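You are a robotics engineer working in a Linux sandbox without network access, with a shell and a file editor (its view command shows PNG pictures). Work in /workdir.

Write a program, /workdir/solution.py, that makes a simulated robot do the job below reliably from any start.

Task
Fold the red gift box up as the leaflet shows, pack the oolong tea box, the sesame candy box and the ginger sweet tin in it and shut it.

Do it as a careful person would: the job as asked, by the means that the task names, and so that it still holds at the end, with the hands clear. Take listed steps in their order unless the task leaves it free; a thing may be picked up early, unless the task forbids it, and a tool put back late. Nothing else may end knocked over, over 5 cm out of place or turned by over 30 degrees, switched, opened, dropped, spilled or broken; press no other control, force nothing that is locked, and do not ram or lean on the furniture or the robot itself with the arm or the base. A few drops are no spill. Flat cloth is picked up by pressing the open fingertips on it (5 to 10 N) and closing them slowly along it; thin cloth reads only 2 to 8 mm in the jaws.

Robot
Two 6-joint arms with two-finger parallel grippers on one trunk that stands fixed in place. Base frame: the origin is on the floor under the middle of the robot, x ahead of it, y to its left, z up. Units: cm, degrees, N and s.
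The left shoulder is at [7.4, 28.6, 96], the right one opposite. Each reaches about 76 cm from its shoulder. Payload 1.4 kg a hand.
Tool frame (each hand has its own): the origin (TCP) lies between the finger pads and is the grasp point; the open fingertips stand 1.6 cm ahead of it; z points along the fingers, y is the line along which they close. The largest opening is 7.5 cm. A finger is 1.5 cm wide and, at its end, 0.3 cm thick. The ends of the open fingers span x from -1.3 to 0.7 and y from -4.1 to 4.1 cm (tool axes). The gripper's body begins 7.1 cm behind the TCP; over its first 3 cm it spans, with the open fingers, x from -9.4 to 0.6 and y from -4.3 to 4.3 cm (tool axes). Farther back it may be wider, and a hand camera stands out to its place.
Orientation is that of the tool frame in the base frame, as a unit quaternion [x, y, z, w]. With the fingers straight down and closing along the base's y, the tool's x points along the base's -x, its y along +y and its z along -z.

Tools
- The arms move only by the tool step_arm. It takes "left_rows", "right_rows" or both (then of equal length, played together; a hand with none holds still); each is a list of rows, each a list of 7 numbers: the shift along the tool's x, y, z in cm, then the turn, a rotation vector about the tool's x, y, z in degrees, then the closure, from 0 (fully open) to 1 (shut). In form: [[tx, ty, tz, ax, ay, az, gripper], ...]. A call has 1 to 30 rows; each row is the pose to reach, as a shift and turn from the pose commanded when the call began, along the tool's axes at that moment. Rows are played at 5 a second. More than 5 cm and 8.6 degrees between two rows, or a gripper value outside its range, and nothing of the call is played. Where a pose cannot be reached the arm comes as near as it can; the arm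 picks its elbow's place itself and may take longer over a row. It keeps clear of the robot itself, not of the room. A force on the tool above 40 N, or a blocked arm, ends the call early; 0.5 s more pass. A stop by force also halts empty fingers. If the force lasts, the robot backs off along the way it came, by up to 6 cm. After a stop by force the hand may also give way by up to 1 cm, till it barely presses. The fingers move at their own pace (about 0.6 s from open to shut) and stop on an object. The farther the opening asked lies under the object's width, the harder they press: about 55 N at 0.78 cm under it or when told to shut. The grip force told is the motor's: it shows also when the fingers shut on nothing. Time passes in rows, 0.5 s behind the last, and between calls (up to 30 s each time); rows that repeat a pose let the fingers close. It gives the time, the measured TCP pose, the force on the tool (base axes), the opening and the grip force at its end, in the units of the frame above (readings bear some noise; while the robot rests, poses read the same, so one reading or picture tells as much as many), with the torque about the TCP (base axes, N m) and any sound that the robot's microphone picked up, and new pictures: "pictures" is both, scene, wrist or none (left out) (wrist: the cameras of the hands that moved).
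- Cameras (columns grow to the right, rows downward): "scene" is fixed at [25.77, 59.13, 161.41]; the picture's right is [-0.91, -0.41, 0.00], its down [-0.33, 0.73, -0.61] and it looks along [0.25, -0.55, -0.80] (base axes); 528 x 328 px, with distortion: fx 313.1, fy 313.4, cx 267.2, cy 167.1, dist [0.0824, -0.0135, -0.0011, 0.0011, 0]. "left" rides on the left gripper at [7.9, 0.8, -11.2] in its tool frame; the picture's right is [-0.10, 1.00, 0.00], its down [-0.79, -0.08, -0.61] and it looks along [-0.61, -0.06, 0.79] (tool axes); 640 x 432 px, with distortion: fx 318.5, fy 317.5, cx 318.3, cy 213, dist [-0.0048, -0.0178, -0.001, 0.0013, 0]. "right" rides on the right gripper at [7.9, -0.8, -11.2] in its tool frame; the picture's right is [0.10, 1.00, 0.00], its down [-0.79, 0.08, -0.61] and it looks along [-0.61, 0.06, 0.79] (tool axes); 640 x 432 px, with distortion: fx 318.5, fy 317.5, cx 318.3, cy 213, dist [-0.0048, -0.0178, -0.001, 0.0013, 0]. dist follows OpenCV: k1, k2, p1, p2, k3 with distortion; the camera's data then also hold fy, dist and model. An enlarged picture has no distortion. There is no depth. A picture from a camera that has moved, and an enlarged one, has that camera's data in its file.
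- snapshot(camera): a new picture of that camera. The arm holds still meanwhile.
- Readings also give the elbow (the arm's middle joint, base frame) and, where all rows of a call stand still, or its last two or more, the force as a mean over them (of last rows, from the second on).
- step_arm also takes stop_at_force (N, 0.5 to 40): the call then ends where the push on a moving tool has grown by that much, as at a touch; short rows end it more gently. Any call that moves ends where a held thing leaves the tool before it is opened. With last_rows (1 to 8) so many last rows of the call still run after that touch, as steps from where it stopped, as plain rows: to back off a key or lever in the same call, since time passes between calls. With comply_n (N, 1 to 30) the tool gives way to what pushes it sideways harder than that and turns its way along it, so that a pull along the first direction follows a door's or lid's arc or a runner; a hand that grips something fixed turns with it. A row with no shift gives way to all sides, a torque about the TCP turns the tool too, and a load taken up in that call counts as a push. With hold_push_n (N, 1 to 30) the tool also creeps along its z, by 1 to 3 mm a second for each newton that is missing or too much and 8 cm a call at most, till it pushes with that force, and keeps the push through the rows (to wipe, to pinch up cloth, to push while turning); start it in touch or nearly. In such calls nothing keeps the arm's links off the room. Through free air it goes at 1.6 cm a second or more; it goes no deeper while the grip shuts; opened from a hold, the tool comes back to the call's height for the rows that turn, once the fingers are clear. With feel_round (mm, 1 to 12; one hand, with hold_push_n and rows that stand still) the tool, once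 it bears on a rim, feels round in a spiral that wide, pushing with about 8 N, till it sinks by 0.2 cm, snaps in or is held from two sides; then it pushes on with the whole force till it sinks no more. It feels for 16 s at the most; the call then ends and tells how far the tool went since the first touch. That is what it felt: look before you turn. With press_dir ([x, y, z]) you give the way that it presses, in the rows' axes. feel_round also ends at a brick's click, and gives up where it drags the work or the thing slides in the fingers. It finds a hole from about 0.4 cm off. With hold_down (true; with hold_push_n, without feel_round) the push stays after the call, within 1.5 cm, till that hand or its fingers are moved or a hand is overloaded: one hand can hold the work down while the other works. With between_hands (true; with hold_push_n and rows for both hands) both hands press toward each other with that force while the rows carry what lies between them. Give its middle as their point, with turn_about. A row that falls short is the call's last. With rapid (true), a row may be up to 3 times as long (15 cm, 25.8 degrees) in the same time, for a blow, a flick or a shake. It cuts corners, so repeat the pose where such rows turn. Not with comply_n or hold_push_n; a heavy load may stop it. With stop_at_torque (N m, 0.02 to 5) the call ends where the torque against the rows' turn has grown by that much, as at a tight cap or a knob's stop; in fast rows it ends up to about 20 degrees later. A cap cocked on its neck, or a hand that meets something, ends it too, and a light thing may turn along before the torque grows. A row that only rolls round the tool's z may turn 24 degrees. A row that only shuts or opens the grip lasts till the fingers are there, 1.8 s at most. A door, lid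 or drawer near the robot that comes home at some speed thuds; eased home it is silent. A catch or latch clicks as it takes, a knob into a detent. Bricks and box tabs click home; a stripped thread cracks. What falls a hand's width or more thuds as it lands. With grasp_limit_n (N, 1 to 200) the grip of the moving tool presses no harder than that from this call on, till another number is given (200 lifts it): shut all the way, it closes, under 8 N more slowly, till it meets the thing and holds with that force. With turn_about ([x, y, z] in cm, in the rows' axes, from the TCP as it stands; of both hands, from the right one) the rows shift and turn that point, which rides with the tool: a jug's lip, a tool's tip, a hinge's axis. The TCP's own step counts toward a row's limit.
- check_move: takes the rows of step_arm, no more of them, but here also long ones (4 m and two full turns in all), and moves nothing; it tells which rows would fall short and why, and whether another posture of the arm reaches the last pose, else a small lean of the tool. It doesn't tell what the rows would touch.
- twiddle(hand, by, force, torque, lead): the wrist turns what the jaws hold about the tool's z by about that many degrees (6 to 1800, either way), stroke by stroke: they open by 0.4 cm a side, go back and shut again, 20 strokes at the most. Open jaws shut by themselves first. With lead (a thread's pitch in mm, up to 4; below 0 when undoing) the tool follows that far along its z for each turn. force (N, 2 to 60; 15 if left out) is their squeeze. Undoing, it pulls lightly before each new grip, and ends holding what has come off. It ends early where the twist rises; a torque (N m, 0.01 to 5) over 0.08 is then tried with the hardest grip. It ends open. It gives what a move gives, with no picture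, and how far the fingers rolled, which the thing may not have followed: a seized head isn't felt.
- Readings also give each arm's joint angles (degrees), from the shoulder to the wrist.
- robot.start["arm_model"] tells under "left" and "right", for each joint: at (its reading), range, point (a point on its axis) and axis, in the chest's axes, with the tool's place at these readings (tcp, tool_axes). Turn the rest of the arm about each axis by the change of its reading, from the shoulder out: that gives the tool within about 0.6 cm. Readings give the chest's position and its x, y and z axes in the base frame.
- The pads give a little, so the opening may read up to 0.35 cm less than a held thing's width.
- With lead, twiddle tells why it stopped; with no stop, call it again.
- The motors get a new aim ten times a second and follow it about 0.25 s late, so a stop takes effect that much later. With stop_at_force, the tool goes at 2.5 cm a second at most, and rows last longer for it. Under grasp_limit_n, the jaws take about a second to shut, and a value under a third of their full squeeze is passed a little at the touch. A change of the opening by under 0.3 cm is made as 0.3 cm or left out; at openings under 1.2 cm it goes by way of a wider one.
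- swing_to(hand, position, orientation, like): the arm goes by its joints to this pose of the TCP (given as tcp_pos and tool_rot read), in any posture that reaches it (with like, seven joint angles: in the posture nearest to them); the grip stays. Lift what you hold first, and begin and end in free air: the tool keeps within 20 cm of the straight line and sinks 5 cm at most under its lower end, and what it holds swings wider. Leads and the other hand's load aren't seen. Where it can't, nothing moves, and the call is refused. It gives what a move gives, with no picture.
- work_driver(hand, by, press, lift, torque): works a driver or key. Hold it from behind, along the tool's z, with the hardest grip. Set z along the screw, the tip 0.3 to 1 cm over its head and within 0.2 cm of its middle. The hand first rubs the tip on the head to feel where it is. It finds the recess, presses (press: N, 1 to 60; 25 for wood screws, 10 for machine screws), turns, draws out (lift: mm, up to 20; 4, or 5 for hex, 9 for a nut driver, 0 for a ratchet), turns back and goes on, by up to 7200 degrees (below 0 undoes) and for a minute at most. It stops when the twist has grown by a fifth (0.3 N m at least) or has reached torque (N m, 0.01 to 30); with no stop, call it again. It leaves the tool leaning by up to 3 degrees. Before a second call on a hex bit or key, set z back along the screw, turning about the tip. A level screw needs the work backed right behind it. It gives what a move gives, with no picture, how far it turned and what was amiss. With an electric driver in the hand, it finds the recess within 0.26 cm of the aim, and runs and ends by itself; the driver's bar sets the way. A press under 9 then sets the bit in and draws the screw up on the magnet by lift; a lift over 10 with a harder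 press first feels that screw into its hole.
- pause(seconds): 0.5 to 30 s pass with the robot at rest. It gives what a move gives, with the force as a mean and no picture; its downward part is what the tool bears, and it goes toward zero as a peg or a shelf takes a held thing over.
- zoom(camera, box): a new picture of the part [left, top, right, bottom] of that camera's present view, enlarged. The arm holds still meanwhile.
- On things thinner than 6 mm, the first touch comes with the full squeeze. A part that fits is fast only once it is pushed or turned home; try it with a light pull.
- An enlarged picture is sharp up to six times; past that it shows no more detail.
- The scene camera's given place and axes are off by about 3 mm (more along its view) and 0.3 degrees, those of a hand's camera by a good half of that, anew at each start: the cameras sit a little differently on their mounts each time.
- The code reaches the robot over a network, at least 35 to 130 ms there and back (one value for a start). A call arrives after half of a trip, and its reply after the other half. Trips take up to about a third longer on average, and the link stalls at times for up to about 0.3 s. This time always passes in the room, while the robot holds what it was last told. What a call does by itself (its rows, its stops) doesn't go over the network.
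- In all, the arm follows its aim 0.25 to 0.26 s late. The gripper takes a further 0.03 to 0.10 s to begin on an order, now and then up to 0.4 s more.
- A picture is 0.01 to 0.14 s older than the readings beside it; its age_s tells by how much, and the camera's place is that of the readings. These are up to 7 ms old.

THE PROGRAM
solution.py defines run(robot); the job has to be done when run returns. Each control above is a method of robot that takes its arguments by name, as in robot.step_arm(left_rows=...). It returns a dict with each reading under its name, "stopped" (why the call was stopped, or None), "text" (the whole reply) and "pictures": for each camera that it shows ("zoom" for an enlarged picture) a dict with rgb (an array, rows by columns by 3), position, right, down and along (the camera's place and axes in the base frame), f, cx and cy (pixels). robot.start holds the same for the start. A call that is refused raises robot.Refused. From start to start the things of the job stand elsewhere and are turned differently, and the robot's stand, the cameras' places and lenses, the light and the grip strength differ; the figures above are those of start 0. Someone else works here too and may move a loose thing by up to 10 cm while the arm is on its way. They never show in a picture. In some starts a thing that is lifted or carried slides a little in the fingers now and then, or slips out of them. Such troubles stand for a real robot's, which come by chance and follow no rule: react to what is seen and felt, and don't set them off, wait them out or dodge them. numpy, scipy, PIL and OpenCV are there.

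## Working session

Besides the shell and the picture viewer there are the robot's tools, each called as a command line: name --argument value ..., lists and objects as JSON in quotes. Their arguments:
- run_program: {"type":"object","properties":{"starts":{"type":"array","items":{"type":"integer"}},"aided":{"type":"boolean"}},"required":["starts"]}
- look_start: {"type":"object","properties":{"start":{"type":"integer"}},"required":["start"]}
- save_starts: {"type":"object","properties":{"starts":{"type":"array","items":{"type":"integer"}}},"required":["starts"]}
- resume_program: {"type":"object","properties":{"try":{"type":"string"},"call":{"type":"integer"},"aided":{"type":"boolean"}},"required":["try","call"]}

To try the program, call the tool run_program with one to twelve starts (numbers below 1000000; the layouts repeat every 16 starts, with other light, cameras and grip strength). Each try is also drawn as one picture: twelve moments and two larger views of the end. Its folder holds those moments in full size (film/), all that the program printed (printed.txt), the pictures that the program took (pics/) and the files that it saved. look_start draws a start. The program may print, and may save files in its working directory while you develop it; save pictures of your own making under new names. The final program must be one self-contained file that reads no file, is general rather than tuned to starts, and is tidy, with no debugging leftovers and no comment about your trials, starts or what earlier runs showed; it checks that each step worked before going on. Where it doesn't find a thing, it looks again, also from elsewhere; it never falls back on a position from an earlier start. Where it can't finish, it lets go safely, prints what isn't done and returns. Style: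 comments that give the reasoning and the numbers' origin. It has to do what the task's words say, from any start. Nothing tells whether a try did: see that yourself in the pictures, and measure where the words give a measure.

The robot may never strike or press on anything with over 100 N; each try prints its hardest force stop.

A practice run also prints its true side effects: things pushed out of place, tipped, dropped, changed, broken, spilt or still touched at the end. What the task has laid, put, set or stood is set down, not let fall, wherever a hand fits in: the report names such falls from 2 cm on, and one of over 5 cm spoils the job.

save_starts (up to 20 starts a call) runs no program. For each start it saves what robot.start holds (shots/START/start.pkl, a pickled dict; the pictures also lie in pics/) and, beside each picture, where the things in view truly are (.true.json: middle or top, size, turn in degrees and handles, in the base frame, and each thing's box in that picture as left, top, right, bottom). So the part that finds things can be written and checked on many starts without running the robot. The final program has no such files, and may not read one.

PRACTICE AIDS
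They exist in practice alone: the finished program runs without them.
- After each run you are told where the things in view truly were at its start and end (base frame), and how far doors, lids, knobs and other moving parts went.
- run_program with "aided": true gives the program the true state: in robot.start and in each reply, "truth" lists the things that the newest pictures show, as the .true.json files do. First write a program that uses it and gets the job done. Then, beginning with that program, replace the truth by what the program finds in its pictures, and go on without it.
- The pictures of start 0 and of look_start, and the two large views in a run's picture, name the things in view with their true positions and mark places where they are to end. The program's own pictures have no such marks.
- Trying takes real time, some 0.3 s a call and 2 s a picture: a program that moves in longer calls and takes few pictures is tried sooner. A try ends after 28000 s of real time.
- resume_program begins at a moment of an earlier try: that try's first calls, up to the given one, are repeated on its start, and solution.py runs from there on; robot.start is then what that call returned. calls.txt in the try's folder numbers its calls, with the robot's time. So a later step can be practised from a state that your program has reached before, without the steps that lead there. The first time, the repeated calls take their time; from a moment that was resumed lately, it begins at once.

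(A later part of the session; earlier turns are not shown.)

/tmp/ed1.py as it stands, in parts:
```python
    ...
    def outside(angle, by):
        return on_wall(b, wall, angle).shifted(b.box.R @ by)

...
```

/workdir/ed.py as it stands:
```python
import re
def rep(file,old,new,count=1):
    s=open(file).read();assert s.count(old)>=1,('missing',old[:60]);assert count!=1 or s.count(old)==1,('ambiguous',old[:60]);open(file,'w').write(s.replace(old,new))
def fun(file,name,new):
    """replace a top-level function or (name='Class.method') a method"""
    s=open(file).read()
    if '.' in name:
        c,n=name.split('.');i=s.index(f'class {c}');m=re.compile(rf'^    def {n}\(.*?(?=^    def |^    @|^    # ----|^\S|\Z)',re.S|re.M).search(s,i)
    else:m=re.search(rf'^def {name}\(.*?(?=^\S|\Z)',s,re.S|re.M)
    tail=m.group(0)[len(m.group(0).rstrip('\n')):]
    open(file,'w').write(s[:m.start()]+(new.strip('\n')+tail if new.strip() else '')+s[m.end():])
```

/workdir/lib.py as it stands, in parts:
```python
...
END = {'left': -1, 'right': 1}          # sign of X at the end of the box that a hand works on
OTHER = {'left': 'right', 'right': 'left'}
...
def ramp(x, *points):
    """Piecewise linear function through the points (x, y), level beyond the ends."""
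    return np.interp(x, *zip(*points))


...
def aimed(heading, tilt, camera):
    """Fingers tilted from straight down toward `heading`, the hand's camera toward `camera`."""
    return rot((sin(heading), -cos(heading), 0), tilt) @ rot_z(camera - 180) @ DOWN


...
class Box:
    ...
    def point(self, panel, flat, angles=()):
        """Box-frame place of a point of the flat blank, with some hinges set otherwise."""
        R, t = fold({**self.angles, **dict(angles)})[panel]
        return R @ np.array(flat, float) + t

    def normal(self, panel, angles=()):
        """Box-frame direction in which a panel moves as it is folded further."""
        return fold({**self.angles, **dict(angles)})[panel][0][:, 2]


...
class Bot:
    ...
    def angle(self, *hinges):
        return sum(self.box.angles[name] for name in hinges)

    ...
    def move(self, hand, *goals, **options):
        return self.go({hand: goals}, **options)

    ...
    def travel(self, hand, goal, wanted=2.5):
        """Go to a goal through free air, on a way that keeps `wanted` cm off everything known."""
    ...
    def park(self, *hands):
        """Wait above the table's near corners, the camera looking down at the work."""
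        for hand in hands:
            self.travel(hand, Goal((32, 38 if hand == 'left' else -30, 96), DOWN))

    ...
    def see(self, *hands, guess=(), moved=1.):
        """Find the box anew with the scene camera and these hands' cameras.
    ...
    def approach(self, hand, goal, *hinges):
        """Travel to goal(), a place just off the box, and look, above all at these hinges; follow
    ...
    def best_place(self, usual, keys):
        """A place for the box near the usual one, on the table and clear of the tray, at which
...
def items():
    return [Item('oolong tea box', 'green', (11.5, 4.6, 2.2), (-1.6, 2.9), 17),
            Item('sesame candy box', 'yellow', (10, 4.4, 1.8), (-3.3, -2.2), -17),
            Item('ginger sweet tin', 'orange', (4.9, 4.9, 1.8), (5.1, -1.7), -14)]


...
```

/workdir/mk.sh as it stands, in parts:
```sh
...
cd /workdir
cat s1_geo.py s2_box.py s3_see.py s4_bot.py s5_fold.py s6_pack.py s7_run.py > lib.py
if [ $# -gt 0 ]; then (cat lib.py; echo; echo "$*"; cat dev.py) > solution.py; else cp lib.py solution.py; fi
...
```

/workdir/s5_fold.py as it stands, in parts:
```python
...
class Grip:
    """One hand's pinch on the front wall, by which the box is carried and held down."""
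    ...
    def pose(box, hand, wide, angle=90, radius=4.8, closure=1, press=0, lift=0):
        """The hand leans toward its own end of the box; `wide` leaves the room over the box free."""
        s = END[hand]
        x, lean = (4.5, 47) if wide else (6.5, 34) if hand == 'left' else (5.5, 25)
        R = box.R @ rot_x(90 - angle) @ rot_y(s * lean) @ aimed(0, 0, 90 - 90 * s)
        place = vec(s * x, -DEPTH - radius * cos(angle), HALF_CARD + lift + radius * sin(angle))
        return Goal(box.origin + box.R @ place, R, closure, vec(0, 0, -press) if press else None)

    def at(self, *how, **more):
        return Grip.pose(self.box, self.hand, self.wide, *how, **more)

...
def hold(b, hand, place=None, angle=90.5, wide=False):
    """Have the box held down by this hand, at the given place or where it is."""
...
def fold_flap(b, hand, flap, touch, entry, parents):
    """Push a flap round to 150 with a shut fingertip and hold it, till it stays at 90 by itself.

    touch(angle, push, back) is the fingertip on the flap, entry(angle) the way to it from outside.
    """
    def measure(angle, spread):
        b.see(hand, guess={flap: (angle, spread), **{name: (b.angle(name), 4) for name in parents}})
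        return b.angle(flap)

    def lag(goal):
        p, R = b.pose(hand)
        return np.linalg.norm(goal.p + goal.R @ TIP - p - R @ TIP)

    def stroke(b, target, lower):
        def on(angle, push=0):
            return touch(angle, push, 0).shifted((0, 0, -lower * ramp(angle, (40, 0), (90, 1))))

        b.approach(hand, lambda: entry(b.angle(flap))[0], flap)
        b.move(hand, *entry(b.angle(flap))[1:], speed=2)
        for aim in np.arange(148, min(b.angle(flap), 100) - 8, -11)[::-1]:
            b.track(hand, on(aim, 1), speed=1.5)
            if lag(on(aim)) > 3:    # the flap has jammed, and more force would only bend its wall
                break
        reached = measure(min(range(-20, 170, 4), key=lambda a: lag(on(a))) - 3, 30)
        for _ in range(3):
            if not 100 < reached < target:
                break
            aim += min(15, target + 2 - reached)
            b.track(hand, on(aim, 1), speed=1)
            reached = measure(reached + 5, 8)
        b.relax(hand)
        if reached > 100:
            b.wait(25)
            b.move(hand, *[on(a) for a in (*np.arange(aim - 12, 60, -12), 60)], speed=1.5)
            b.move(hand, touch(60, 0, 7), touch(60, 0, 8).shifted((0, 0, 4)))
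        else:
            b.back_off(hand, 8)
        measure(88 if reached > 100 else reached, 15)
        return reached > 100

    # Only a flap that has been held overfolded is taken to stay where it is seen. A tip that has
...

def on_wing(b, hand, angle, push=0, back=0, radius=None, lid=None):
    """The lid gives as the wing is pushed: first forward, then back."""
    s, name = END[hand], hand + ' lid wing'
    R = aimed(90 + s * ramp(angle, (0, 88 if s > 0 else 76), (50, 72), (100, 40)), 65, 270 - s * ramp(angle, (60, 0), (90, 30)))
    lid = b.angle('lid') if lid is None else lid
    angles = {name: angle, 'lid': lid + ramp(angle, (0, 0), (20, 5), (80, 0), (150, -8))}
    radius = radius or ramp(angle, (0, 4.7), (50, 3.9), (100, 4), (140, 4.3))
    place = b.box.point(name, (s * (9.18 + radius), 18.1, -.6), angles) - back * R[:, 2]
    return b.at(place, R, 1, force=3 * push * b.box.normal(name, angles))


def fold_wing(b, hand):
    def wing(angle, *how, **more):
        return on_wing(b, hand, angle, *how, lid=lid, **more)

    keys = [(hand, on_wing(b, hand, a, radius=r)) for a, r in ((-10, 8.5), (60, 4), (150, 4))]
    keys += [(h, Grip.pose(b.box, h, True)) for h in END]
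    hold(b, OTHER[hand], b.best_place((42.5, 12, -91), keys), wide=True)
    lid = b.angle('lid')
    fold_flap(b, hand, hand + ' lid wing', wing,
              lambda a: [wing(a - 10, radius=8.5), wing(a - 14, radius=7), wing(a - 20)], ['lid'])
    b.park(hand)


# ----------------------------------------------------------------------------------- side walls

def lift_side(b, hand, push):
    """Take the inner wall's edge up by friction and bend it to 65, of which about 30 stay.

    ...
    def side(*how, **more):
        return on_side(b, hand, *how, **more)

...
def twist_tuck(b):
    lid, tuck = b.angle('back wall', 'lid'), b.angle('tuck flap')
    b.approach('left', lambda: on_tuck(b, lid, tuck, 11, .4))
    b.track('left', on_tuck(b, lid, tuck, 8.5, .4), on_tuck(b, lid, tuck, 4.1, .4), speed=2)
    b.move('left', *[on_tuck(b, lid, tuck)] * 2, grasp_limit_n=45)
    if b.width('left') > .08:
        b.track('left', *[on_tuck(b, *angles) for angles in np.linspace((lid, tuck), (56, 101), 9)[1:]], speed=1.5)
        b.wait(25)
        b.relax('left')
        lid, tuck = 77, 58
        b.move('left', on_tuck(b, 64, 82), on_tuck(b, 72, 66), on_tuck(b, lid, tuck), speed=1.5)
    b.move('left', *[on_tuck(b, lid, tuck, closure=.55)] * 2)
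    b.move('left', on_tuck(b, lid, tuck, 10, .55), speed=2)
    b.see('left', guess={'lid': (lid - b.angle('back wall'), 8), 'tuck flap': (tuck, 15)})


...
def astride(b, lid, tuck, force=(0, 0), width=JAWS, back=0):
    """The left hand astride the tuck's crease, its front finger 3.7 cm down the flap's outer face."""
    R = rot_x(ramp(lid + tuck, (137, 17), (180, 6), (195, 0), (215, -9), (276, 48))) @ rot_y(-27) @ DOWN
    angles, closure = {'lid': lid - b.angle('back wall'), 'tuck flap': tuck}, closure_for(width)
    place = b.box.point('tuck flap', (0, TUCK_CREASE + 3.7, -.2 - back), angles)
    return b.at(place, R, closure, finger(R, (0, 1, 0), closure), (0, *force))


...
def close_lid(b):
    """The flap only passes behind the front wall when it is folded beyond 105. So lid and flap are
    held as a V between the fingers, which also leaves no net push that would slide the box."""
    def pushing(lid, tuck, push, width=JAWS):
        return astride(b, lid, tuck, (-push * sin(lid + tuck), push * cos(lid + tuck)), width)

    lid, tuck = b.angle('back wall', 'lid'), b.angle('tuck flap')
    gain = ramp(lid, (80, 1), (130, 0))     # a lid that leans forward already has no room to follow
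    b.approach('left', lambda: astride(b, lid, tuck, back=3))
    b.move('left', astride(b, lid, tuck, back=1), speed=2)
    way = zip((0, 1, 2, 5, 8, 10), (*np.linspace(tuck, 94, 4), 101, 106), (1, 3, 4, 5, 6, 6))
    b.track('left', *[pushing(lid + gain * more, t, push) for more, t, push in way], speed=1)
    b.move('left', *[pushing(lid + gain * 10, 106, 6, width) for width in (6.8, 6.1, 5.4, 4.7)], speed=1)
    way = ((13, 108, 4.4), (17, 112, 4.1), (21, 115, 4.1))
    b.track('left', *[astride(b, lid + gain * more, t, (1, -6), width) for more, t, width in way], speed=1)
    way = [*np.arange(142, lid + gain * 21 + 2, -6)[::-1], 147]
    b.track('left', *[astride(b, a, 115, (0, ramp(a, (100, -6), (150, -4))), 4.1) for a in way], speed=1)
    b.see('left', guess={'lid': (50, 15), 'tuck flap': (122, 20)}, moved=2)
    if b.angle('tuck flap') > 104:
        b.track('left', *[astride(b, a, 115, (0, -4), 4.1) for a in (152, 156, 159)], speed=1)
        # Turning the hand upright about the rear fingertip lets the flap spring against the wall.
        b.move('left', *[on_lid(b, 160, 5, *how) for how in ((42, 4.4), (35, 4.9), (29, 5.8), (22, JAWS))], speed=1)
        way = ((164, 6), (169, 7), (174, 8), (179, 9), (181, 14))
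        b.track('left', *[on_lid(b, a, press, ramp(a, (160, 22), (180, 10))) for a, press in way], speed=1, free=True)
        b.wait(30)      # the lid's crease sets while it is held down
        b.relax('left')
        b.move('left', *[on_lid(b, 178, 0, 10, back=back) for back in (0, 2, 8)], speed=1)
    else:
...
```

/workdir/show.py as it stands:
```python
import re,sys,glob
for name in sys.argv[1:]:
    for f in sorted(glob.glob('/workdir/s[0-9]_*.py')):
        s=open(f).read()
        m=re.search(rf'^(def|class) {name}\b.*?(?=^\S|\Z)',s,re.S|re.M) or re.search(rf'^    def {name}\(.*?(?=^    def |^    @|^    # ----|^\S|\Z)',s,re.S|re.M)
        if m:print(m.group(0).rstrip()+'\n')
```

View /workdir/v.png

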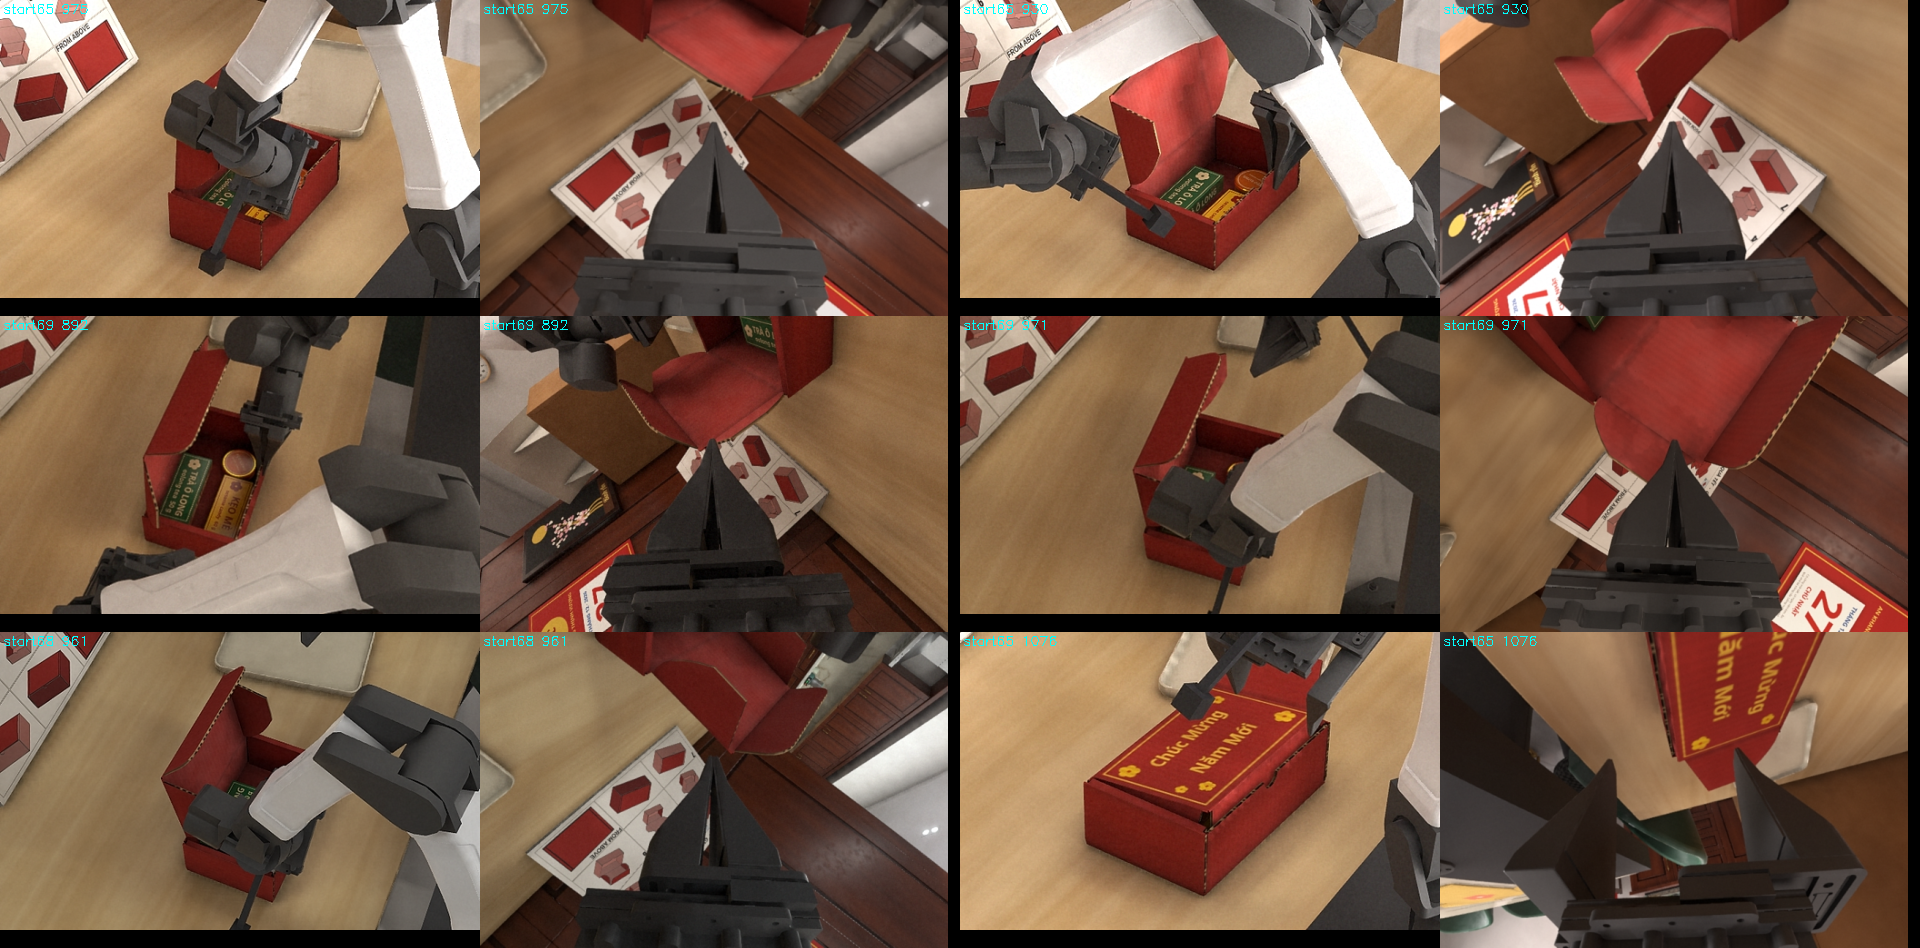

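```bash
cd /workdir; cat > /tmp/e4.py <<'E'
from ed import *
rep('s5_fold.py',"""    touch(angle, push, back) is the fingertip on the flap, entry(angle) the way to it from outside.
    \"\"\"
    def measure(angle, spread):
        b.see(hand, guess={flap: (angle, spread), **{name: (b.angle(name), 4) for name in parents}})
""","""    touch(angle, push, back) is the fingertip on the flap, entry(angle) the way to it from outside.
    `parents` tells by how much the hinges that carry the flap may give.
    \"\"\"
    def measure(angle, spread):
        b.see(hand, guess={flap: (angle, spread), **{name: (b.angle(name), give) for name, give in parents.items()}})
""")
rep('s5_fold.py',"""        b.approach(hand, lambda: entry(b.angle(flap))[0], flap)
        b.move(hand, *entry(b.angle(flap))[1:], speed=2)
""","""        b.approach(hand, lambda: entry(b.angle(flap))[0], flap, *[name for name in parents if parents[name] > 4])
        start = b.angle(*parents)
        b.move(hand, *entry(b.angle(flap))[1:], speed=2)
""")
rep('s5_fold.py',"""            if lag(on(aim)) > 3:    #""","""            if lag(on(aim, 1)) > 3:     #""")
rep('s5_fold.py',"""        reached = measure(min(range(-20, 170, 4), key=lambda a: lag(on(a))) - 3, 30)
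""","""        reached = measure(min(range(-20, 170, 4), key=lambda a: lag(on(a))) - 3, 30)
        if b.angle(*parents) > start + 14:      # the tip has got behind the panel that carries the flap
            reached = 40
""")
rep('s5_fold.py',"""        measure(88 if reached > 100 else reached, 15)
        return reached > 100
""","""        if measure(88 if reached > 100 else reached, 15) < 110:
            return reached > 100
        # No crease keeps that much, so the flap has been mistaken: look again from its other side.
        b.travel(hand, entry(0)[0])
        measure(60, 30)
        return False
""")
fun('s5_fold.py','on_wing','''def on_wing(b, hand, angle, push=0, back=0, radius=None, lid=None):
    """The lid's crease is soft, so the lid gives as the wing is pushed: 15 degrees forward while the
    push is across it, and back in the end. A tip that does not follow it slides behind the lid."""
    s, name = END[hand], hand + ' lid wing'
    R = aimed(90 + s * ramp(angle, (0, 88 if s > 0 else 76), (50, 72), (100, 40)), 65, 270 - s * ramp(angle, (60, 0), (90, 30)))
    lid = b.angle('lid') if lid is None else lid
    lid += push * ramp(angle, (-8, 0), (10, 11), (25, 15), (50, 11), (90, 0)) + ramp(angle, (80, 0), (150, -8))
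    angles = {name: angle, 'lid': lid}
    radius = radius or ramp(angle, (0, 4.8), (50, 4.4), (100, 4.1), (140, 4.3))
    place = b.box.point(name, (s * (9.18 + radius), 18.4, -.6), angles) - back * R[:, 2]
    return b.at(place, R, 1, force=3 * push * b.box.normal(name, angles))
''')
fun('s5_fold.py','fold_wing','''def fold_wing(b, hand):
    lid = None      # as it rests before the push

    def entry(angle):
        nonlocal lid
        lid = b.angle('lid')
        return [wing(angle - 10, radius=8.5), wing(angle - 14, radius=7), wing(angle - 20)]

    def wing(angle, *how, **more):
        return on_wing(b, hand, angle, *how, lid=lid, **more)

    keys = [(hand, wing(a, radius=r)) for a, r in ((-10, 8.5), (60, 4), (150, 4))]
    keys += [(h, Grip.pose(b.box, h, True)) for h in END]
    hold(b, OTHER[hand], b.best_place((42.5, 12, -91), keys), wide=True)
    fold_flap(b, hand, hand + ' lid wing', wing, entry, {'lid': 9})
    b.park(hand)
''')
rep('s5_fold.py',"""    b.see('left', guess={'lid': (50, 15), 'tuck flap': (122, 20)}, moved=2)
    if b.angle('tuck flap') > 104:
""","""    squeeze = b.now['left_gripper_force']       # 2 to 3 N while the V springs against the fingers
    b.see('left', guess={'lid': (57, 6), 'tuck flap': (114, 10)}, moved=2)
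    if squeeze > 1 or b.angle('tuck flap') > 104:
""")
rep('s5_fold.py',"""    b.approach('left', lambda: astride(b, lid, tuck, back=3))
    b.move""","""    b.move""")
rep('s5_fold.py',"""    lid, tuck = b.angle('back wall', 'lid'), b.angle('tuck flap')
    gain =""","""    b.approach('left', lambda: astride(b, b.angle('back wall', 'lid'), b.angle('tuck flap'), back=3), 'lid', 'tuck flap')
    lid, tuck = b.angle('back wall', 'lid'), b.angle('tuck flap')
    gain =""")
E
python3 /tmp/e4.py; grep -n "fold_flap(" s5_fold.py; python3 show.py fold_ears attempt; for s in 68 69 72; do sed -n '/STEP 14/,$p' runs/085_start$s/log.txt | grep -B3 "see close_lid:2136" | grep -E " go |see" | sed 's/  */ /g; s/.* F \[/[/; s/.*see.*tuckflap/T/' | cut -c1-40 | awk '{printf "%s | ", $0} /^T/{print ""}'; done
```

```text
611:def fold_flap(b, hand, flap, touch, entry, parents):
701:    fold_flap(b, hand, hand + ' back ear', back,
703:    fold_flap(b, hand, hand + ' front ear', front,
734:    fold_flap(b, hand, hand + ' lid wing', wing, entry, {'lid': 9})
def fold_ears(b, hand):
    """The back ear goes first: the folded front ear would be in the hand's way."""
    def back(angle, *how, **more):
        return on_ear(b, hand, 'back', angle, *how, **more)

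    def front(angle, *how, **more):
        return on_ear(b, hand, 'front', angle, *how, **more)

    fold_flap(b, hand, hand + ' back ear', back,
              lambda a: [back(a, back=4.5, clear=1.8), back(a, back=2, clear=1.8), back(a, clear=1.5)], ['back wall'])
    fold_flap(b, hand, hand + ' front ear', front,
              lambda a: [front(a - 15, back=6), front(a - 19, back=3), front(a - 20)], [])

def attempt(b, hand, action, *arguments):
    """Do one try of something; if the hand is stopped by force, draw it back and tell so."""
    try:
        return action(b, *arguments)
    except Bumped:
        b.back_off(hand)
        b.see(hand, moved=3)
        return False

[0.3 0.7 3.7] w 4.13 g 3 | [ 0.9 -0.2 3.1] w 4.13 g 3 | T=97(115) hits [82, 37] | 
[-0.8 1.5 2.4] w 4.03 g 0 | [-1.1 -0.1 2.2] w 4.03 g 0 | T=88(89) hits [75, 38] | 
[-0.2 0.3 1.4] w 4.13 g 0 | [-0.2 0.1 2. ] w 4.13 g 0 | T=85(88) hits [82, 32] | 
[-0.3 1. 1.2] w 4.13 g 0 | [ 1.3 1.8 -0.1] w 4.13 g 0 | T=82(86) hits [91, 33] | 
[0.6 0.8 2.8] w 4.06 g 2 | [ 0. -0.6 3.3] w 4.06 g 3 | T=96(115) Lwalltop=90(84) Linner=90(95)  | 
[1.7 0.8 1.8] w 4.03 g 0 | [-2.7 -0.5 3.1] w 4.03 g 0 | T=87(88) Lwalltop=90(84) Linner=90(96) h | 
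[-0.1 1.9 1.9] w 4.13 g 0 | [0.4 0.9 2.4] w 4.13 g 0 | T=77(77) Lwalltop=90(84) Linner=90(96) h | 
[0.3 2.5 1.7] w 4.10 g 0 | [-0.1 1.7 -0.1] w 4.13 g 0 | T=83(80) Lwalltop=90(84) Linner=90(96) h | 
[1.7 1.6 2.5] w 4.12 g 0 | [1.1 1.1 2.5] w 4.12 g 0 | T=0(57) Rlidwing=165(92) hits [17, 19] | 
[1.4 1.2 1.3] w 4.10 g 0 | [0.7 1. 1.3] w 4.10 g 0 | T=72(62) Rlidwing=165(92) hits [82, 23] | 
T=73(62) Rlidwing=165(92) hits [82, 22] | 
[0.6 2.3 1. ] w 4.12 g 0 | [-0.1 -0.1 1.7] w 4.12 g 0 | T=66(62) Rlidwing=165(92) hits [97, 44] | 
T=63(62) Rlidwing=165(92) hits [99, 46] | 
[1.4 2.1 1.2] w 4.10 g 0 | [0.3 0.7 2.8] w 4.10 g 0 | T=64(61) Rlidwing=165(92) hits [93, 27] | 
T=66(61) Rlidwing=165(92) hits [99, 27] | 
```

```bash
cd /workdir; sed -n '1,175p' s5_fold.py
```

```text
# ------------------------------------------------------------------ finding what is on the table

def find_blank(b):
    """Search the whole table for the flat blank, then fit it and the hands' cameras to its edges."""
    views = [b.view(camera) for camera in ('scene', *END)]
    card = sum(weight * view.from_above(view.red - view.wood) for weight, view in zip((1, .3, .3), views))
    place, match = best_match(card, np.maximum(-card, 0), OUTLINE.values(), range(-180, 180, 3))
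    if match < .4:
        return False
    b.box = Box((*place[:2], wrap(place[2] + 60) - 60))     # turns are counted from the usual -60
    refine(b.box, views[:1], {}, 2, (6, 4, 3))
    views[0] = b.zoom(b.box.corners())
    refine(b.box, views, {}, 1, (36, 24, 16, 10, 6, 4, 3, 3))
    for hand, view in zip(END, views[1:]):
        b.learn(hand, view)
    return True


def find_tray(b, views):
    """The tray is a 16 x 24 cm gap in the wood that holds the green, yellow and orange things."""
    wood = np.max([view.from_above(view.wood, 1) for view in views], 0)
    things = np.max([view.from_above(view.colour(c), 2) for view in views for c in ('green', 'yellow', 'orange')], 0)
    red = np.max([view.from_above(view.red) for view in views], 0)
    table = (MAP[..., 0] > b.edge) & (MAP[..., 1] > -48)
    place, match = best_match(np.where(table, 3 * things - wood - red, -1), wood * table / 2, [rectangle(16, 24)], range(0, 180, 4))
    return place if match > .3 else None


def survey(b):
    """Find the table's near edge, the blank and the tray. What an arm hides in one picture shows
    in another, so the arms are moved until all is found."""
    b.park('left', 'right')
    views = [View(b.scene, white_balance(b.scene))]
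    for outward in (12, -12, 0):
        views.append(b.view('scene'))
        table = np.max([view.from_above(view.wood) for view in views], 0)[:50, 20:120].mean(1)
        b.edge = MAP[np.cumsum(table - .4 * table[38:].mean()).argmin(), 0, 0] + .5
        b.tray = find_tray(b, views)
        if find_blank(b) and b.tray is not None:
            return
        for hand in END:
            b.travel(hand, Goal((32, -END[hand] * (32 + outward), 100), DOWN))
    raise Stuck('the blank or the tray is nowhere to be seen')


# ------------------------------------------------------------------------ moving the box about

def way_to(b, goal, holder_gap=lambda place: 9):
    """Places by which the box gets to the goal; to turn it may have to draw away from the tray."""
    start = b.box.place

    def gap(place):
        return min(b.clearance(Box(place, b.box.angles)), holder_gap(place))

    def tightest(way):
        legs = zip([start] + way, way)
        return min(gap(p) for a, c in legs for p in np.linspace(a, c, int(np.abs((c - a) / (3, 3, 8)).max()) + 2))

    enough = min(2.5, gap(start), gap(goal)) - .3
    ways = [[goal]]
    for dy in (0, 3, 6, 9, 12):
        for x in (start[0], goal[0], goal[0] + 2, goal[0] - 4):
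            y = max(start[1], goal[1]) + dy
            ways.append([vec(x, y, start[2]), vec(x, y, goal[2]), goal])
    gaps = []
    for way in ways:
        gaps.append(tightest(way))
        if gaps[-1] >= enough:
            break
    return ways[np.argmax(gaps)]


# Inner corners of the flat blank that take a fingertip: the tip's place in the corner, and where it
# would leave the two edges that meet there, the anticlockwise one first.
NOTCHES = np.array([[(16.7, -7.2), (24.5, -6.5), (16.6, -11.4)], [(16.7, 7.2), (16.6, 11.4), (24.5, 6.5)],
                    [(12, 13.7), (15.6, 18.6), (16.3, 12)], [(9.5, 25.75), (9.4, 29.6), (15.3, 23.5)]])
NOTCHES = np.vstack([NOTCHES, NOTCHES[:, (0, 2, 1)] * (-1, 1), [[(0, -12.75), (1.3, -13.8), (-1.3, -13.8)]]])


def drag_goal(hand, xy, height, force=None):
    """A shut hand over a point of the table, tilted outward as far as the reach needs."""
    x, y = xy - BASE[hand]
    heading = np.degrees(np.arctan2(y, x))
    R = aimed(heading, ramp(np.hypot(x, y), (27, -10), (38, 0), (62, 36)), heading + 180)
    return Goal(vec(*xy, TABLE + height) - R @ TIP, R, 1, force)


def notch_holds(start, way):
    """For a tip in each notch (rows) with the other tip in each notch (columns): by how much the
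    two would have to part for it to slide out as they move the blank that way."""
    spots = NOTCHES[:, 0]
    spans = np.linalg.norm(NOTCHES[:, :, None] - spots, axis=3)
    depths = spans[:, 1:] - spans[:, :1]
    # The blank's friction acts about 15 cm from its middle, which lies at Y = 6.
    turn, shift = np.radians(way[2]), way[:2] @ rot_z(start[2] + way[2] / 2)[:2, :2] - (6 * np.radians(way[2]), 0)
    moments = 15 ** 2 * turn + ((0, 6) - spots) @ (shift[1], -shift[0])
    return np.minimum(np.where(moments > 0, depths[:, 0], depths[:, 1]), 2 + 3 * depths.min(1))


def drag_tracks(b, goal):
    """For each hand the track of a notch, for as much of the way as both can reach and hold on.
    A track begins and ends 1.7 cm outside its notch."""
    def roomy(tracks, i):
        S = [b.arm[h].spheres(b.arm[h].solve(pose.p, pose.R)[0], 1) for h in END for pose in [drag_goal(h, tracks[h][i], 0)]]
        return min(map(trunk_gap, S)) > 1.2 and sphere_gap(*S) > 4

    spots, start, options = NOTCHES[:, 0], b.box.place, []
    outside = spots + 1.7 * unit(unit(NOTCHES[:, 1:] - spots[:, None]).sum(1))
    for share in (1, .8, .6, .45, .3, .2, .1):
        way = (goal - start) * share
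        places = np.linspace(start, start + way, int(max(abs(way[2]) / 5, np.hypot(*way[:2]) / 2)) + 2)
        tracks = np.array([xy @ rot_z(p[2])[:2, :2].T + p[:2]
                           for p, xy in [(start, outside), *[(p, spots) for p in places], (places[-1], outside)]])
        free = [tray_gap(b.tray, np.c_[track, np.tile((TABLE, 0), (len(track), 1))]) > 2
                and track[:, 0].min() > max(26, b.edge + 1.5) for track in tracks.swapaxes(0, 1)]
        strain = {}
        for hand in END:
            radii = np.linalg.norm(tracks - BASE[hand], axis=2)
            near, far = radii.min(0), radii.max(0)
            strain[hand] = np.where(free & (near > 27) & (far < 61), np.maximum(far - 52, 0) + np.maximum(31 - near, 0), np.inf)
        apart = (tracks[:, :, None, 1] - tracks[:, None, :, 1]).min(0)
        holds = notch_holds(start, way)
        holds = np.minimum(holds, holds.T)
        cost = ((strain['left'][:, None] + strain['right'] + np.maximum(20 - apart, 0)) / 3
                + 3 * np.maximum(2.5 - holds, 0) ** 2 - 9 * np.log(share))
        options += [(cost[i, j], {'left': tracks[:, i], 'right': tracks[:, j]})
                    for i, j in np.argwhere(np.isfinite(cost) & (holds > .4) & (apart > 3))]
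    for _, chosen in sorted(options, key=lambda option: option[0]):
        if all(roomy(chosen, i) for i in (0, -1, *[chosen[h][:, 0].argmin() for h in END])):
            return chosen
    raise Stuck('the blank lies out of reach')


def drag(b, goal):
    """Slide and turn the flat blank between two fingertips that stand on the table beside it.

    A tilted hand that falls behind its command digs in and locks. So each short step is commanded
    from where the tip has got to, with a push against friction that is adapted as it goes.
    """
    tracks = drag_tracks(b, goal)
    last, push = len(tracks['left']) - 1, dict.fromkeys(END, 1.5)

    def tip(h):
        p, R = b.pose(h)
        return p + R @ TIP - (0, 0, TABLE)

    def step(i):
        goals, wanted = {}, {}
        for h in END:
            here = tip(h)
            way = tracks[h][i] - here[:2]
            length = np.linalg.norm(way) + 1e-6
            wanted[h] = here[:2], way / length, min(length, 2)
            force = vec(*way / length * push[h] * min(1, length), -4)       # 4 N keep the tip on the table
            goals[h] = [drag_goal(h, here[:2] + way / length * min(length, 2), here[2], force)]
        b.go(goals, speed=3)
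        for h, (here, direction, length) in wanted.items():
            if length > .6:
                push[h] = np.clip(push[h] + length - (tip(h)[:2] - here) @ direction, .5, 10)

    for h in sorted(END, key=lambda h: -np.linalg.norm(tracks[h][0] - tip(OTHER[h])[:2])):
        b.travel(h, drag_goal(h, tracks[h][0], 5))
    b.go({h: [drag_goal(h, tracks[h][0], .2), drag_goal(h, tracks[h][0], 0, vec(0, 0, -5))] for h in END}, speed=1.5)
    for i in range(1, last):
        for _ in range(4):
            step(i)
            if max(np.linalg.norm(tracks[h][i] - tip(h)[:2]) for h in END) < (1.2 if 1 < i < last - 1 else .7):
                break
    b.go({h: [drag_goal(h, tip(h)[:2], .5), *[drag_goal(h, tracks[h][last], z) for z in (2, 9)]] for h in END}, speed=2)


def lay_out(b):
    """Bring the blank before the robot with its lid to the left, so that each hand has a wall."""
    survey(b)
```

```bash
cd /workdir; grep -E "see|place|blank|!|FAIL" runs/085_start75/log.txt | grep -v "joints allow" | sed 's/  */ /g; s/hits.*//' | cut -c1-150 | head -50
```

```text
 7 6.7 blank True [ 44.4 5.1 -53.5] [ 44.5 5.3 -53. ] tray [ 56. -29. 84.] edge 27.5
 7 6.7 place lay_out:1274 [45. 13. 0.]
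 27 29.4 learn find_blank:1114 right 
 27 29.4 blank True [ 46. 7.5 -43.9] [ 46. 7.6 -44. ] tray [ 56. -29. 84.] edge 27.5
 45 47.1 blank True [ 46.8 8.9 -32.5] [ 46.9 9.1 -32. ] tray [ 56. -29. 84.] edge 27.5
 65 67.7 blank True [ 47.3 9.7 -28.5] [ 47.4 9.8 -28. ] tray [ 56. -29. 84.] edge 27.5
 79 81.4 blank True [ 47.5 10.4 -25.3] [ 47.5 10.6 -25. ] tray [ 56. -29. 84.] edge 27.5
 96 98.7 blank True [ 48.5 11.2 -21.7] [ 48.5 11.4 -22. ] tray [ 56. -29. 84.] edge 27.5
 114 116.3 blank True [ 48.8 11.9 -19.5] [ 48.9 12. -19. ] tray [ 56. -29. 84.] edge 27.5
 133 134.2 blank True [ 48.8 11.6 -19.2] [ 48.9 11.8 -19. ] tray [ 56. -29. 84.] edge 27.5
 148 147.9 blank True [ 49.1 11.9 -18.6] [ 49.1 12.1 -18. ] tray [ 56. -29. 84.] edge 27.5
 163 161.7 blank True [ 49.1 11.8 -18.1] [ 49.1 11.9 -18. ] tray [ 56. -29. 84.] edge 27.5
 179 176.7 blank True [ 49.1 11.7 -18. ] [ 49.1 11.9 -18. ] tray [ 56. -29. 84.] edge 27.5
 194 190.4 blank True [ 49.2 11.9 -17.1] [ 49.2 12. -17. ] tray [ 56. -29. 84.] edge 27.5
 209 204.7 blank True [ 49.1 11.8 -17.1] [ 49.2 12. -17. ] tray [ 56. -29. 84.] edge 27.5
 224 219.0 blank True [ 49.3 12.1 -16.7] [ 49.4 12.2 -17. ] tray [ 56. -29. 84.] edge 27.5
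 242 236.0 blank True [ 49.4 12.1 -15.8] [ 49.4 12.3 -16. ] tray [ 56. -29. 84.] edge 27.5
 260 252.5 blank True [ 49.4 12.1 -15.7] [ 49.4 12.3 -16. ] tray [ 56. -29. 84.] edge 27.5
 275 266.9 blank True [ 49.2 11.9 -15.3] [ 49.2 12.1 -15. ] tray [ 56. -29. 84.] edge 27.5
 275 266.9 FAILED Stuck('the blank does not follow the fingers')
```

```bash
cd /workdir; sed -n '173,200p' s5_fold.py; sed -n '/^  96 /,/^ 163 /p' runs/085_start75/log.txt | grep " go " | sed 's/  */ /g; s/ w 0[^ ]* g [0-9]*//g' | cut -c1-190 | head -42; grep -n "\['back wall'\])\|front(a - 20)\], \[\])" s5_fold.py
```

```text
def lay_out(b):
    """Bring the blank before the robot with its lid to the left, so that each hand has a wall."""
    survey(b)
    goal = b.best_place((45, 13, 0), long_wall_keys(b))
    for _ in range(16):
        if np.abs((goal - b.box.place) / (1.5, 1.5, 4.5)).max() < 1:
            break
        way = way_to(b, goal)
        aim = next((p for p in way if np.abs((p - b.box.place) / (2.5, 2.5, 9)).max() > 1), goal)
        drag(b, aim)
        if not find_blank(b):
            survey(b)
    if np.abs((goal - b.box.place) / (3, 3, 9)).max() > 1:
        raise Stuck('the blank does not follow the fingers')
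    b.park('left', 'right')


class Grip:
    """One hand's pinch on the front wall, by which the box is carried and held down."""

    def __init__(self, b, hand, wide):
        self.b, self.hand, self.wide = b, hand, wide
        b.approach(hand, lambda: Grip.pose(b.box, hand, wide, min(90, b.angle('front wall')), 12, .4), 'front wall')
        self.box, self.angle = b.box.copy(), min(90, b.angle('front wall'))
        b.move(hand, self.at(self.angle, 9, .4), self.at(self.angle, closure=.4), speed=2)
        b.move(hand, self.at(self.angle), self.at(self.angle), grasp_limit_n=45)

    @staticmethod
 97 100.7 go drag:1261 r tip [ 0.1 -14.3 5.4] goal [ 0.3 -14.1 4.8] F [0.5 0.4 0.7]
 98 102.2 go drag:1261 l tip [-13.6 14.1 5. ] goal [-13.8 14.4 4.8] F [-1.9 -0.6 0.3]
 99 104.0 go drag:1262 l tip [-13.4 14.2 0.2] goal [-13.6 14.2 0. ] F [-0.5 -0.3 6.7] r tip [ -0. -14.6 0.3] goal [ -0. -14.5 0. ] F [-0.2 -1.2 4.6]
 100 105.2 go step:1255 l tip [-13.2 13.9 0.3] goal [-12. 13.7 0.2] F [-3.7 1.3 3.4] r tip [ -0.1 -14. 0.4] goal [ 0. -12.8 0.3] F [ 2.6 -0.3 5.4]
 101 106.2 go step:1255 l tip [-13.1 13.9 0.3] goal [-12. 13.7 0.3] F [-5.7 0.9 4.2] r tip [ -0. -12.2 0.5] goal [ 0. -12.8 0.4] F [-2.4 -5. 3.4]
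 102 107.2 go step:1255 l tip [-13. 13.9 0.3] goal [-12. 13.7 0.3] F [-3.6 2.1 5.4] r tip [ 0.1 -12.7 0.4] goal [ 0. -12.8 0.5] F [0.1 2.1 3.3]
 103 108.1 go step:1255 l tip [-12.3 13.7 0.3] goal [-12. 13.7 0.3] F [-5.2 0.5 4.2] r tip [ -0. -12.5 0.4] goal [ 0. -12.8 0.4] F [2.3 4.6 4. ]
 104 109.5 go step:1255 l tip [-14. 12.7 0.4] goal [-13.8 12.8 0.3] F [6.4 3.1 3.7] r tip [ 0.1 -12.6 0.4] goal [ 0.2 -12.6 0.4] F [-0.6 0.3 4.4]
 105 110.4 go step:1255 l tip [-15.2 12.1 0.3] goal [-15.5 11.9 0.4] F [5.5 1.6 5.1] r tip [ 0.2 -12.6 0.4] goal [ 0.4 -12.4 0.4] F [0.1 1.6 3.1]
 106 111.2 go step:1255 l tip [-18.1 10.5 0.4] goal [-16.9 11. 0.3] F [-0.5 1. 2.1] r tip [ 0.3 -12.5 0.4] goal [ 0.5 -12.2 0.4] F [-2.1 -3.6 2.8]
 107 112.0 go step:1255 l tip [-20. 9.5 0.4] goal [-18.6 9.8 0.4] F [3.7 3.6 1. ] r tip [ 0.6 -11.8 0.5] goal [ 0.7 -11.9 0.4] F [1.5 1.1 1.6]
 108 113.0 go step:1255 l tip [-19.6 9.7 0.3] goal [-18.6 9.8 0.4] F [-1. 0. 2.7] r tip [ 0.7 -11.7 0.5] goal [ 0.7 -11.9 0.5] F [-0.7 -0.2 2. ]
 109 114.0 go step:1255 l tip [-19.3 9.7 0.3] goal [-18.6 9.8 0.3] F [-4.2 -0.9 4.2] r tip [ 0.5 -11.9 0.4] goal [ 0.7 -11.9 0.5] F [2.5 3.2 2.8]
 110 116.3 go drag:1268 l tip [-20.5 9.8 8.7] goal [-20.3 9.8 9. ] F [-0.5 0.4 -0.4] r tip [ 1. -13.4 8.6] goal [ 1.2 -13.5 9. ] F [-0.3 -0.2 -0.9]
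 115 118.5 go drag:1261 l tip [-13.8 14. 5. ] goal [-13.8 14.3 4.8] F [-2.8 -1.3 0.4]
 116 119.6 go drag:1261 r tip [ 0.2 -14.2 5.6] goal [ 0.3 -14.1 4.8] F [-0.7 -1.8 1. ]
 117 121.4 go drag:1262 l tip [-13.4 14.2 0.3] goal [-13.6 14.2 0. ] F [ 1.9 -0.2 8.6] r tip [ -0.1 -14.5 0.3] goal [ -0. -14.4 0. ] F [-1.4 -1.5 7.3]
 118 122.4 go step:1255 l tip [-11.6 13.8 0.3] goal [-12. 13.7 0.3] F [-5.5 -2.1 5.6] r tip [ -0.1 -13.4 0.3] goal [ -0. -12.8 0.3] F [-2.4 -7.1 6.5]
 119 123.4 go step:1255 l tip [-11.9 13.6 0.3] goal [-13.4 12.9 0.3] F [5.7 2.7 2.6] r tip [ -0.1 -13.4 0.4] goal [ 0.1 -12.8 0.3] F [-1.3 -3. 5.4]
 120 124.4 go step:1255 l tip [-12.5 13.5 0.3] goal [-13.7 12.8 0.3] F [2.3 0.6 4.6] r tip [ -0.1 -13.4 0.4] goal [ 0.1 -12.8 0.4] F [ 0.3 -1.4 6.2]
 121 125.2 go step:1255 l tip [-13.2 13.1 0.3] goal [-13.7 12.8 0.3] F [4.2 3.5 4.9] r tip [ -0.1 -13.4 0.4] goal [ 0.1 -12.8 0.4] F [ 1.1 -0. 4.9]
 122 126.0 go step:1255 l tip [-15. 12.1 0.3] goal [-14.9 12.1 0.3] F [4.1 2.2 1.9] r tip [ -0. -13.3 0.4] goal [ 0.1 -12.7 0.4] F [1.3 1. 5.4]
 123 126.8 go step:1255 l tip [-16.5 11.1 0.3] goal [-16.7 11. 0.3] F [4. 2.9 3.9] r tip [ 0.9 -11.4 0.9] goal [ 0.2 -12.6 0.4] F [0.6 2.9 0.1]
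 124 127.9 go step:1255 l tip [-16.6 11. 0.3] goal [-16.9 10.8 0.3] F [2.3 2.6 4.8] r tip [ -0.4 -13.8 0.4] goal [ 0.2 -12.6 0.9] F [ 2.1 3.8 -0.3]
 125 128.9 go step:1255 l tip [-16.6 11. 0.3] goal [-16.9 10.8 0.3] F [0.6 1.5 7.5] r tip [ -0.1 -12.9 0.5] goal [ 0.2 -12.6 0.4] F [-3.7 -4.8 3.4]
 126 130.1 go step:1255 l tip [-20.7 9. 0.4] goal [-18.3 9.9 0.3] F [-1. -0.1 3.6] r tip [ 0.3 -12.5 0.5] goal [ 0.2 -12.4 0.5] F [-2.8 -3.8 4. ]
 127 131.1 go step:1255 l tip [-20.2 9.2 0.3] goal [-18.8 9.7 0.4] F [-5.9 -1.9 4.2] r tip [ 0.3 -12.5 0.5] goal [ 0.2 -12.4 0.5] F [-0.8 -0.6 2.7]
 128 131.9 go step:1255 l tip [-18.9 9.7 0.3] goal [-18.4 9.8 0.3] F [-5.4 -2.1 4.8] r tip [ 0.3 -12.5 0.4] goal [ 0.2 -12.4 0.5] F [-2.2 -2.4 4.1]
 129 134.2 go drag:1268 l tip [-20.2 9.6 8.8] goal [-20.1 9.8 9. ] F [-0.1 -0.6 -1.2] r tip [ 0.5 -14.1 8.4] goal [ 0.7 -14.1 9. ] F [-0.9 -0. -0.5]
 134 136.2 go drag:1261 r tip [ 0.1 -14.2 5.5] goal [ 0.3 -14.1 4.8] F [-0.3 -0.5 0.2]
 135 137.4 go drag:1261 l tip [-13.9 13.8 5.2] goal [-13.8 14.4 4.8] F [-2.4 -1.4 -0.4]
 136 139.3 go drag:1262 l tip [-13.4 14.2 0.3] goal [-13.6 14.2 0. ] F [-1. -1.4 7.2] r tip [ -0.1 -14.6 0.3] goal [ -0. -14.4 0. ] F [-0.5 0. 6.1]
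 137 140.3 go step:1255 l tip [-13.2 13.9 0.3] goal [-12. 13.7 0.3] F [-4. 0.4 3.3] r tip [ -0.2 -13.3 0.4] goal [ 0. -12.7 0.3] F [-1.1 -4.2 3.1]
 138 141.1 go step:1255 l tip [-12.5 13.8 0.3] goal [-12. 13.7 0.3] F [-5.3 -0.5 2.6] r tip [ -0.2 -13.3 0.4] goal [ 0. -12.7 0.4] F [ 0.5 -1.1 5. ]
 139 142.3 go step:1255 l tip [-13.3 13.3 0.3] goal [-13.7 12.9 0.3] F [4.9 3.4 2.7] r tip [ -0.2 -13.3 0.4] goal [ 0. -12.7 0.4] F [ 0.3 -1.8 5.4]
 140 143.2 go step:1255 l tip [-14.2 12.7 0.3] goal [-15. 12.2 0.3] F [5.2 3. 5.9] r tip [ -0.1 -13.3 0.4] goal [ 0.1 -12.6 0.4] F [ 1.4 -0.6 5.5]
 141 144.0 go step:1255 l tip [-14.7 12.4 0.3] goal [-15.4 12. 0.3] F [5.6 2.6 4.8] r tip [ -0.2 -13.3 0.4] goal [ 0.1 -12.6 0.4] F [-0.2 -2.6 4.8]
 142 144.8 go step:1255 l tip [-16.3 11.4 0.3] goal [-16.4 11.3 0.3] F [3.7 1.1 3.5] r tip [ 0.2 -12.7 0.5] goal [ 0.1 -12.5 0.4] F [-1.7 -3.6 1. ]
 143 145.6 go step:1255 l tip [-18.5 10.1 0.4] goal [-18. 10.3 0.3] F [4.9 2.3 5.3] r tip [ 0.6 -11.7 0.5] goal [ 0.1 -12.3 0.5] F [-2.3 -4.8 3.2]
 144 147.9 go drag:1268 l tip [-20.3 9.8 8.6] goal [-20.2 10.1 9. ] F [ 0.1 -0.2 -1.1] r tip [ 0.5 -13.9 8.6] goal [ 0.6 -13.9 9. ] F [ 0.8 0.6 -0.1]
 149 150.2 go drag:1261 l tip [-13.8 14. 4.9] goal [-13.8 14.3 4.8] F [1.9 1. 0. ]
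 150 151.2 go drag:1261 r tip [ 0.1 -14.2 5.5] goal [ 0.3 -14.1 4.8] F [0.9 1.2 0.5]
702:              lambda a: [back(a, back=4.5, clear=1.8), back(a, back=2, clear=1.8), back(a, clear=1.5)], ['back wall'])
704:              lambda a: [front(a - 15, back=6), front(a - 19, back=3), front(a - 20)], [])
```

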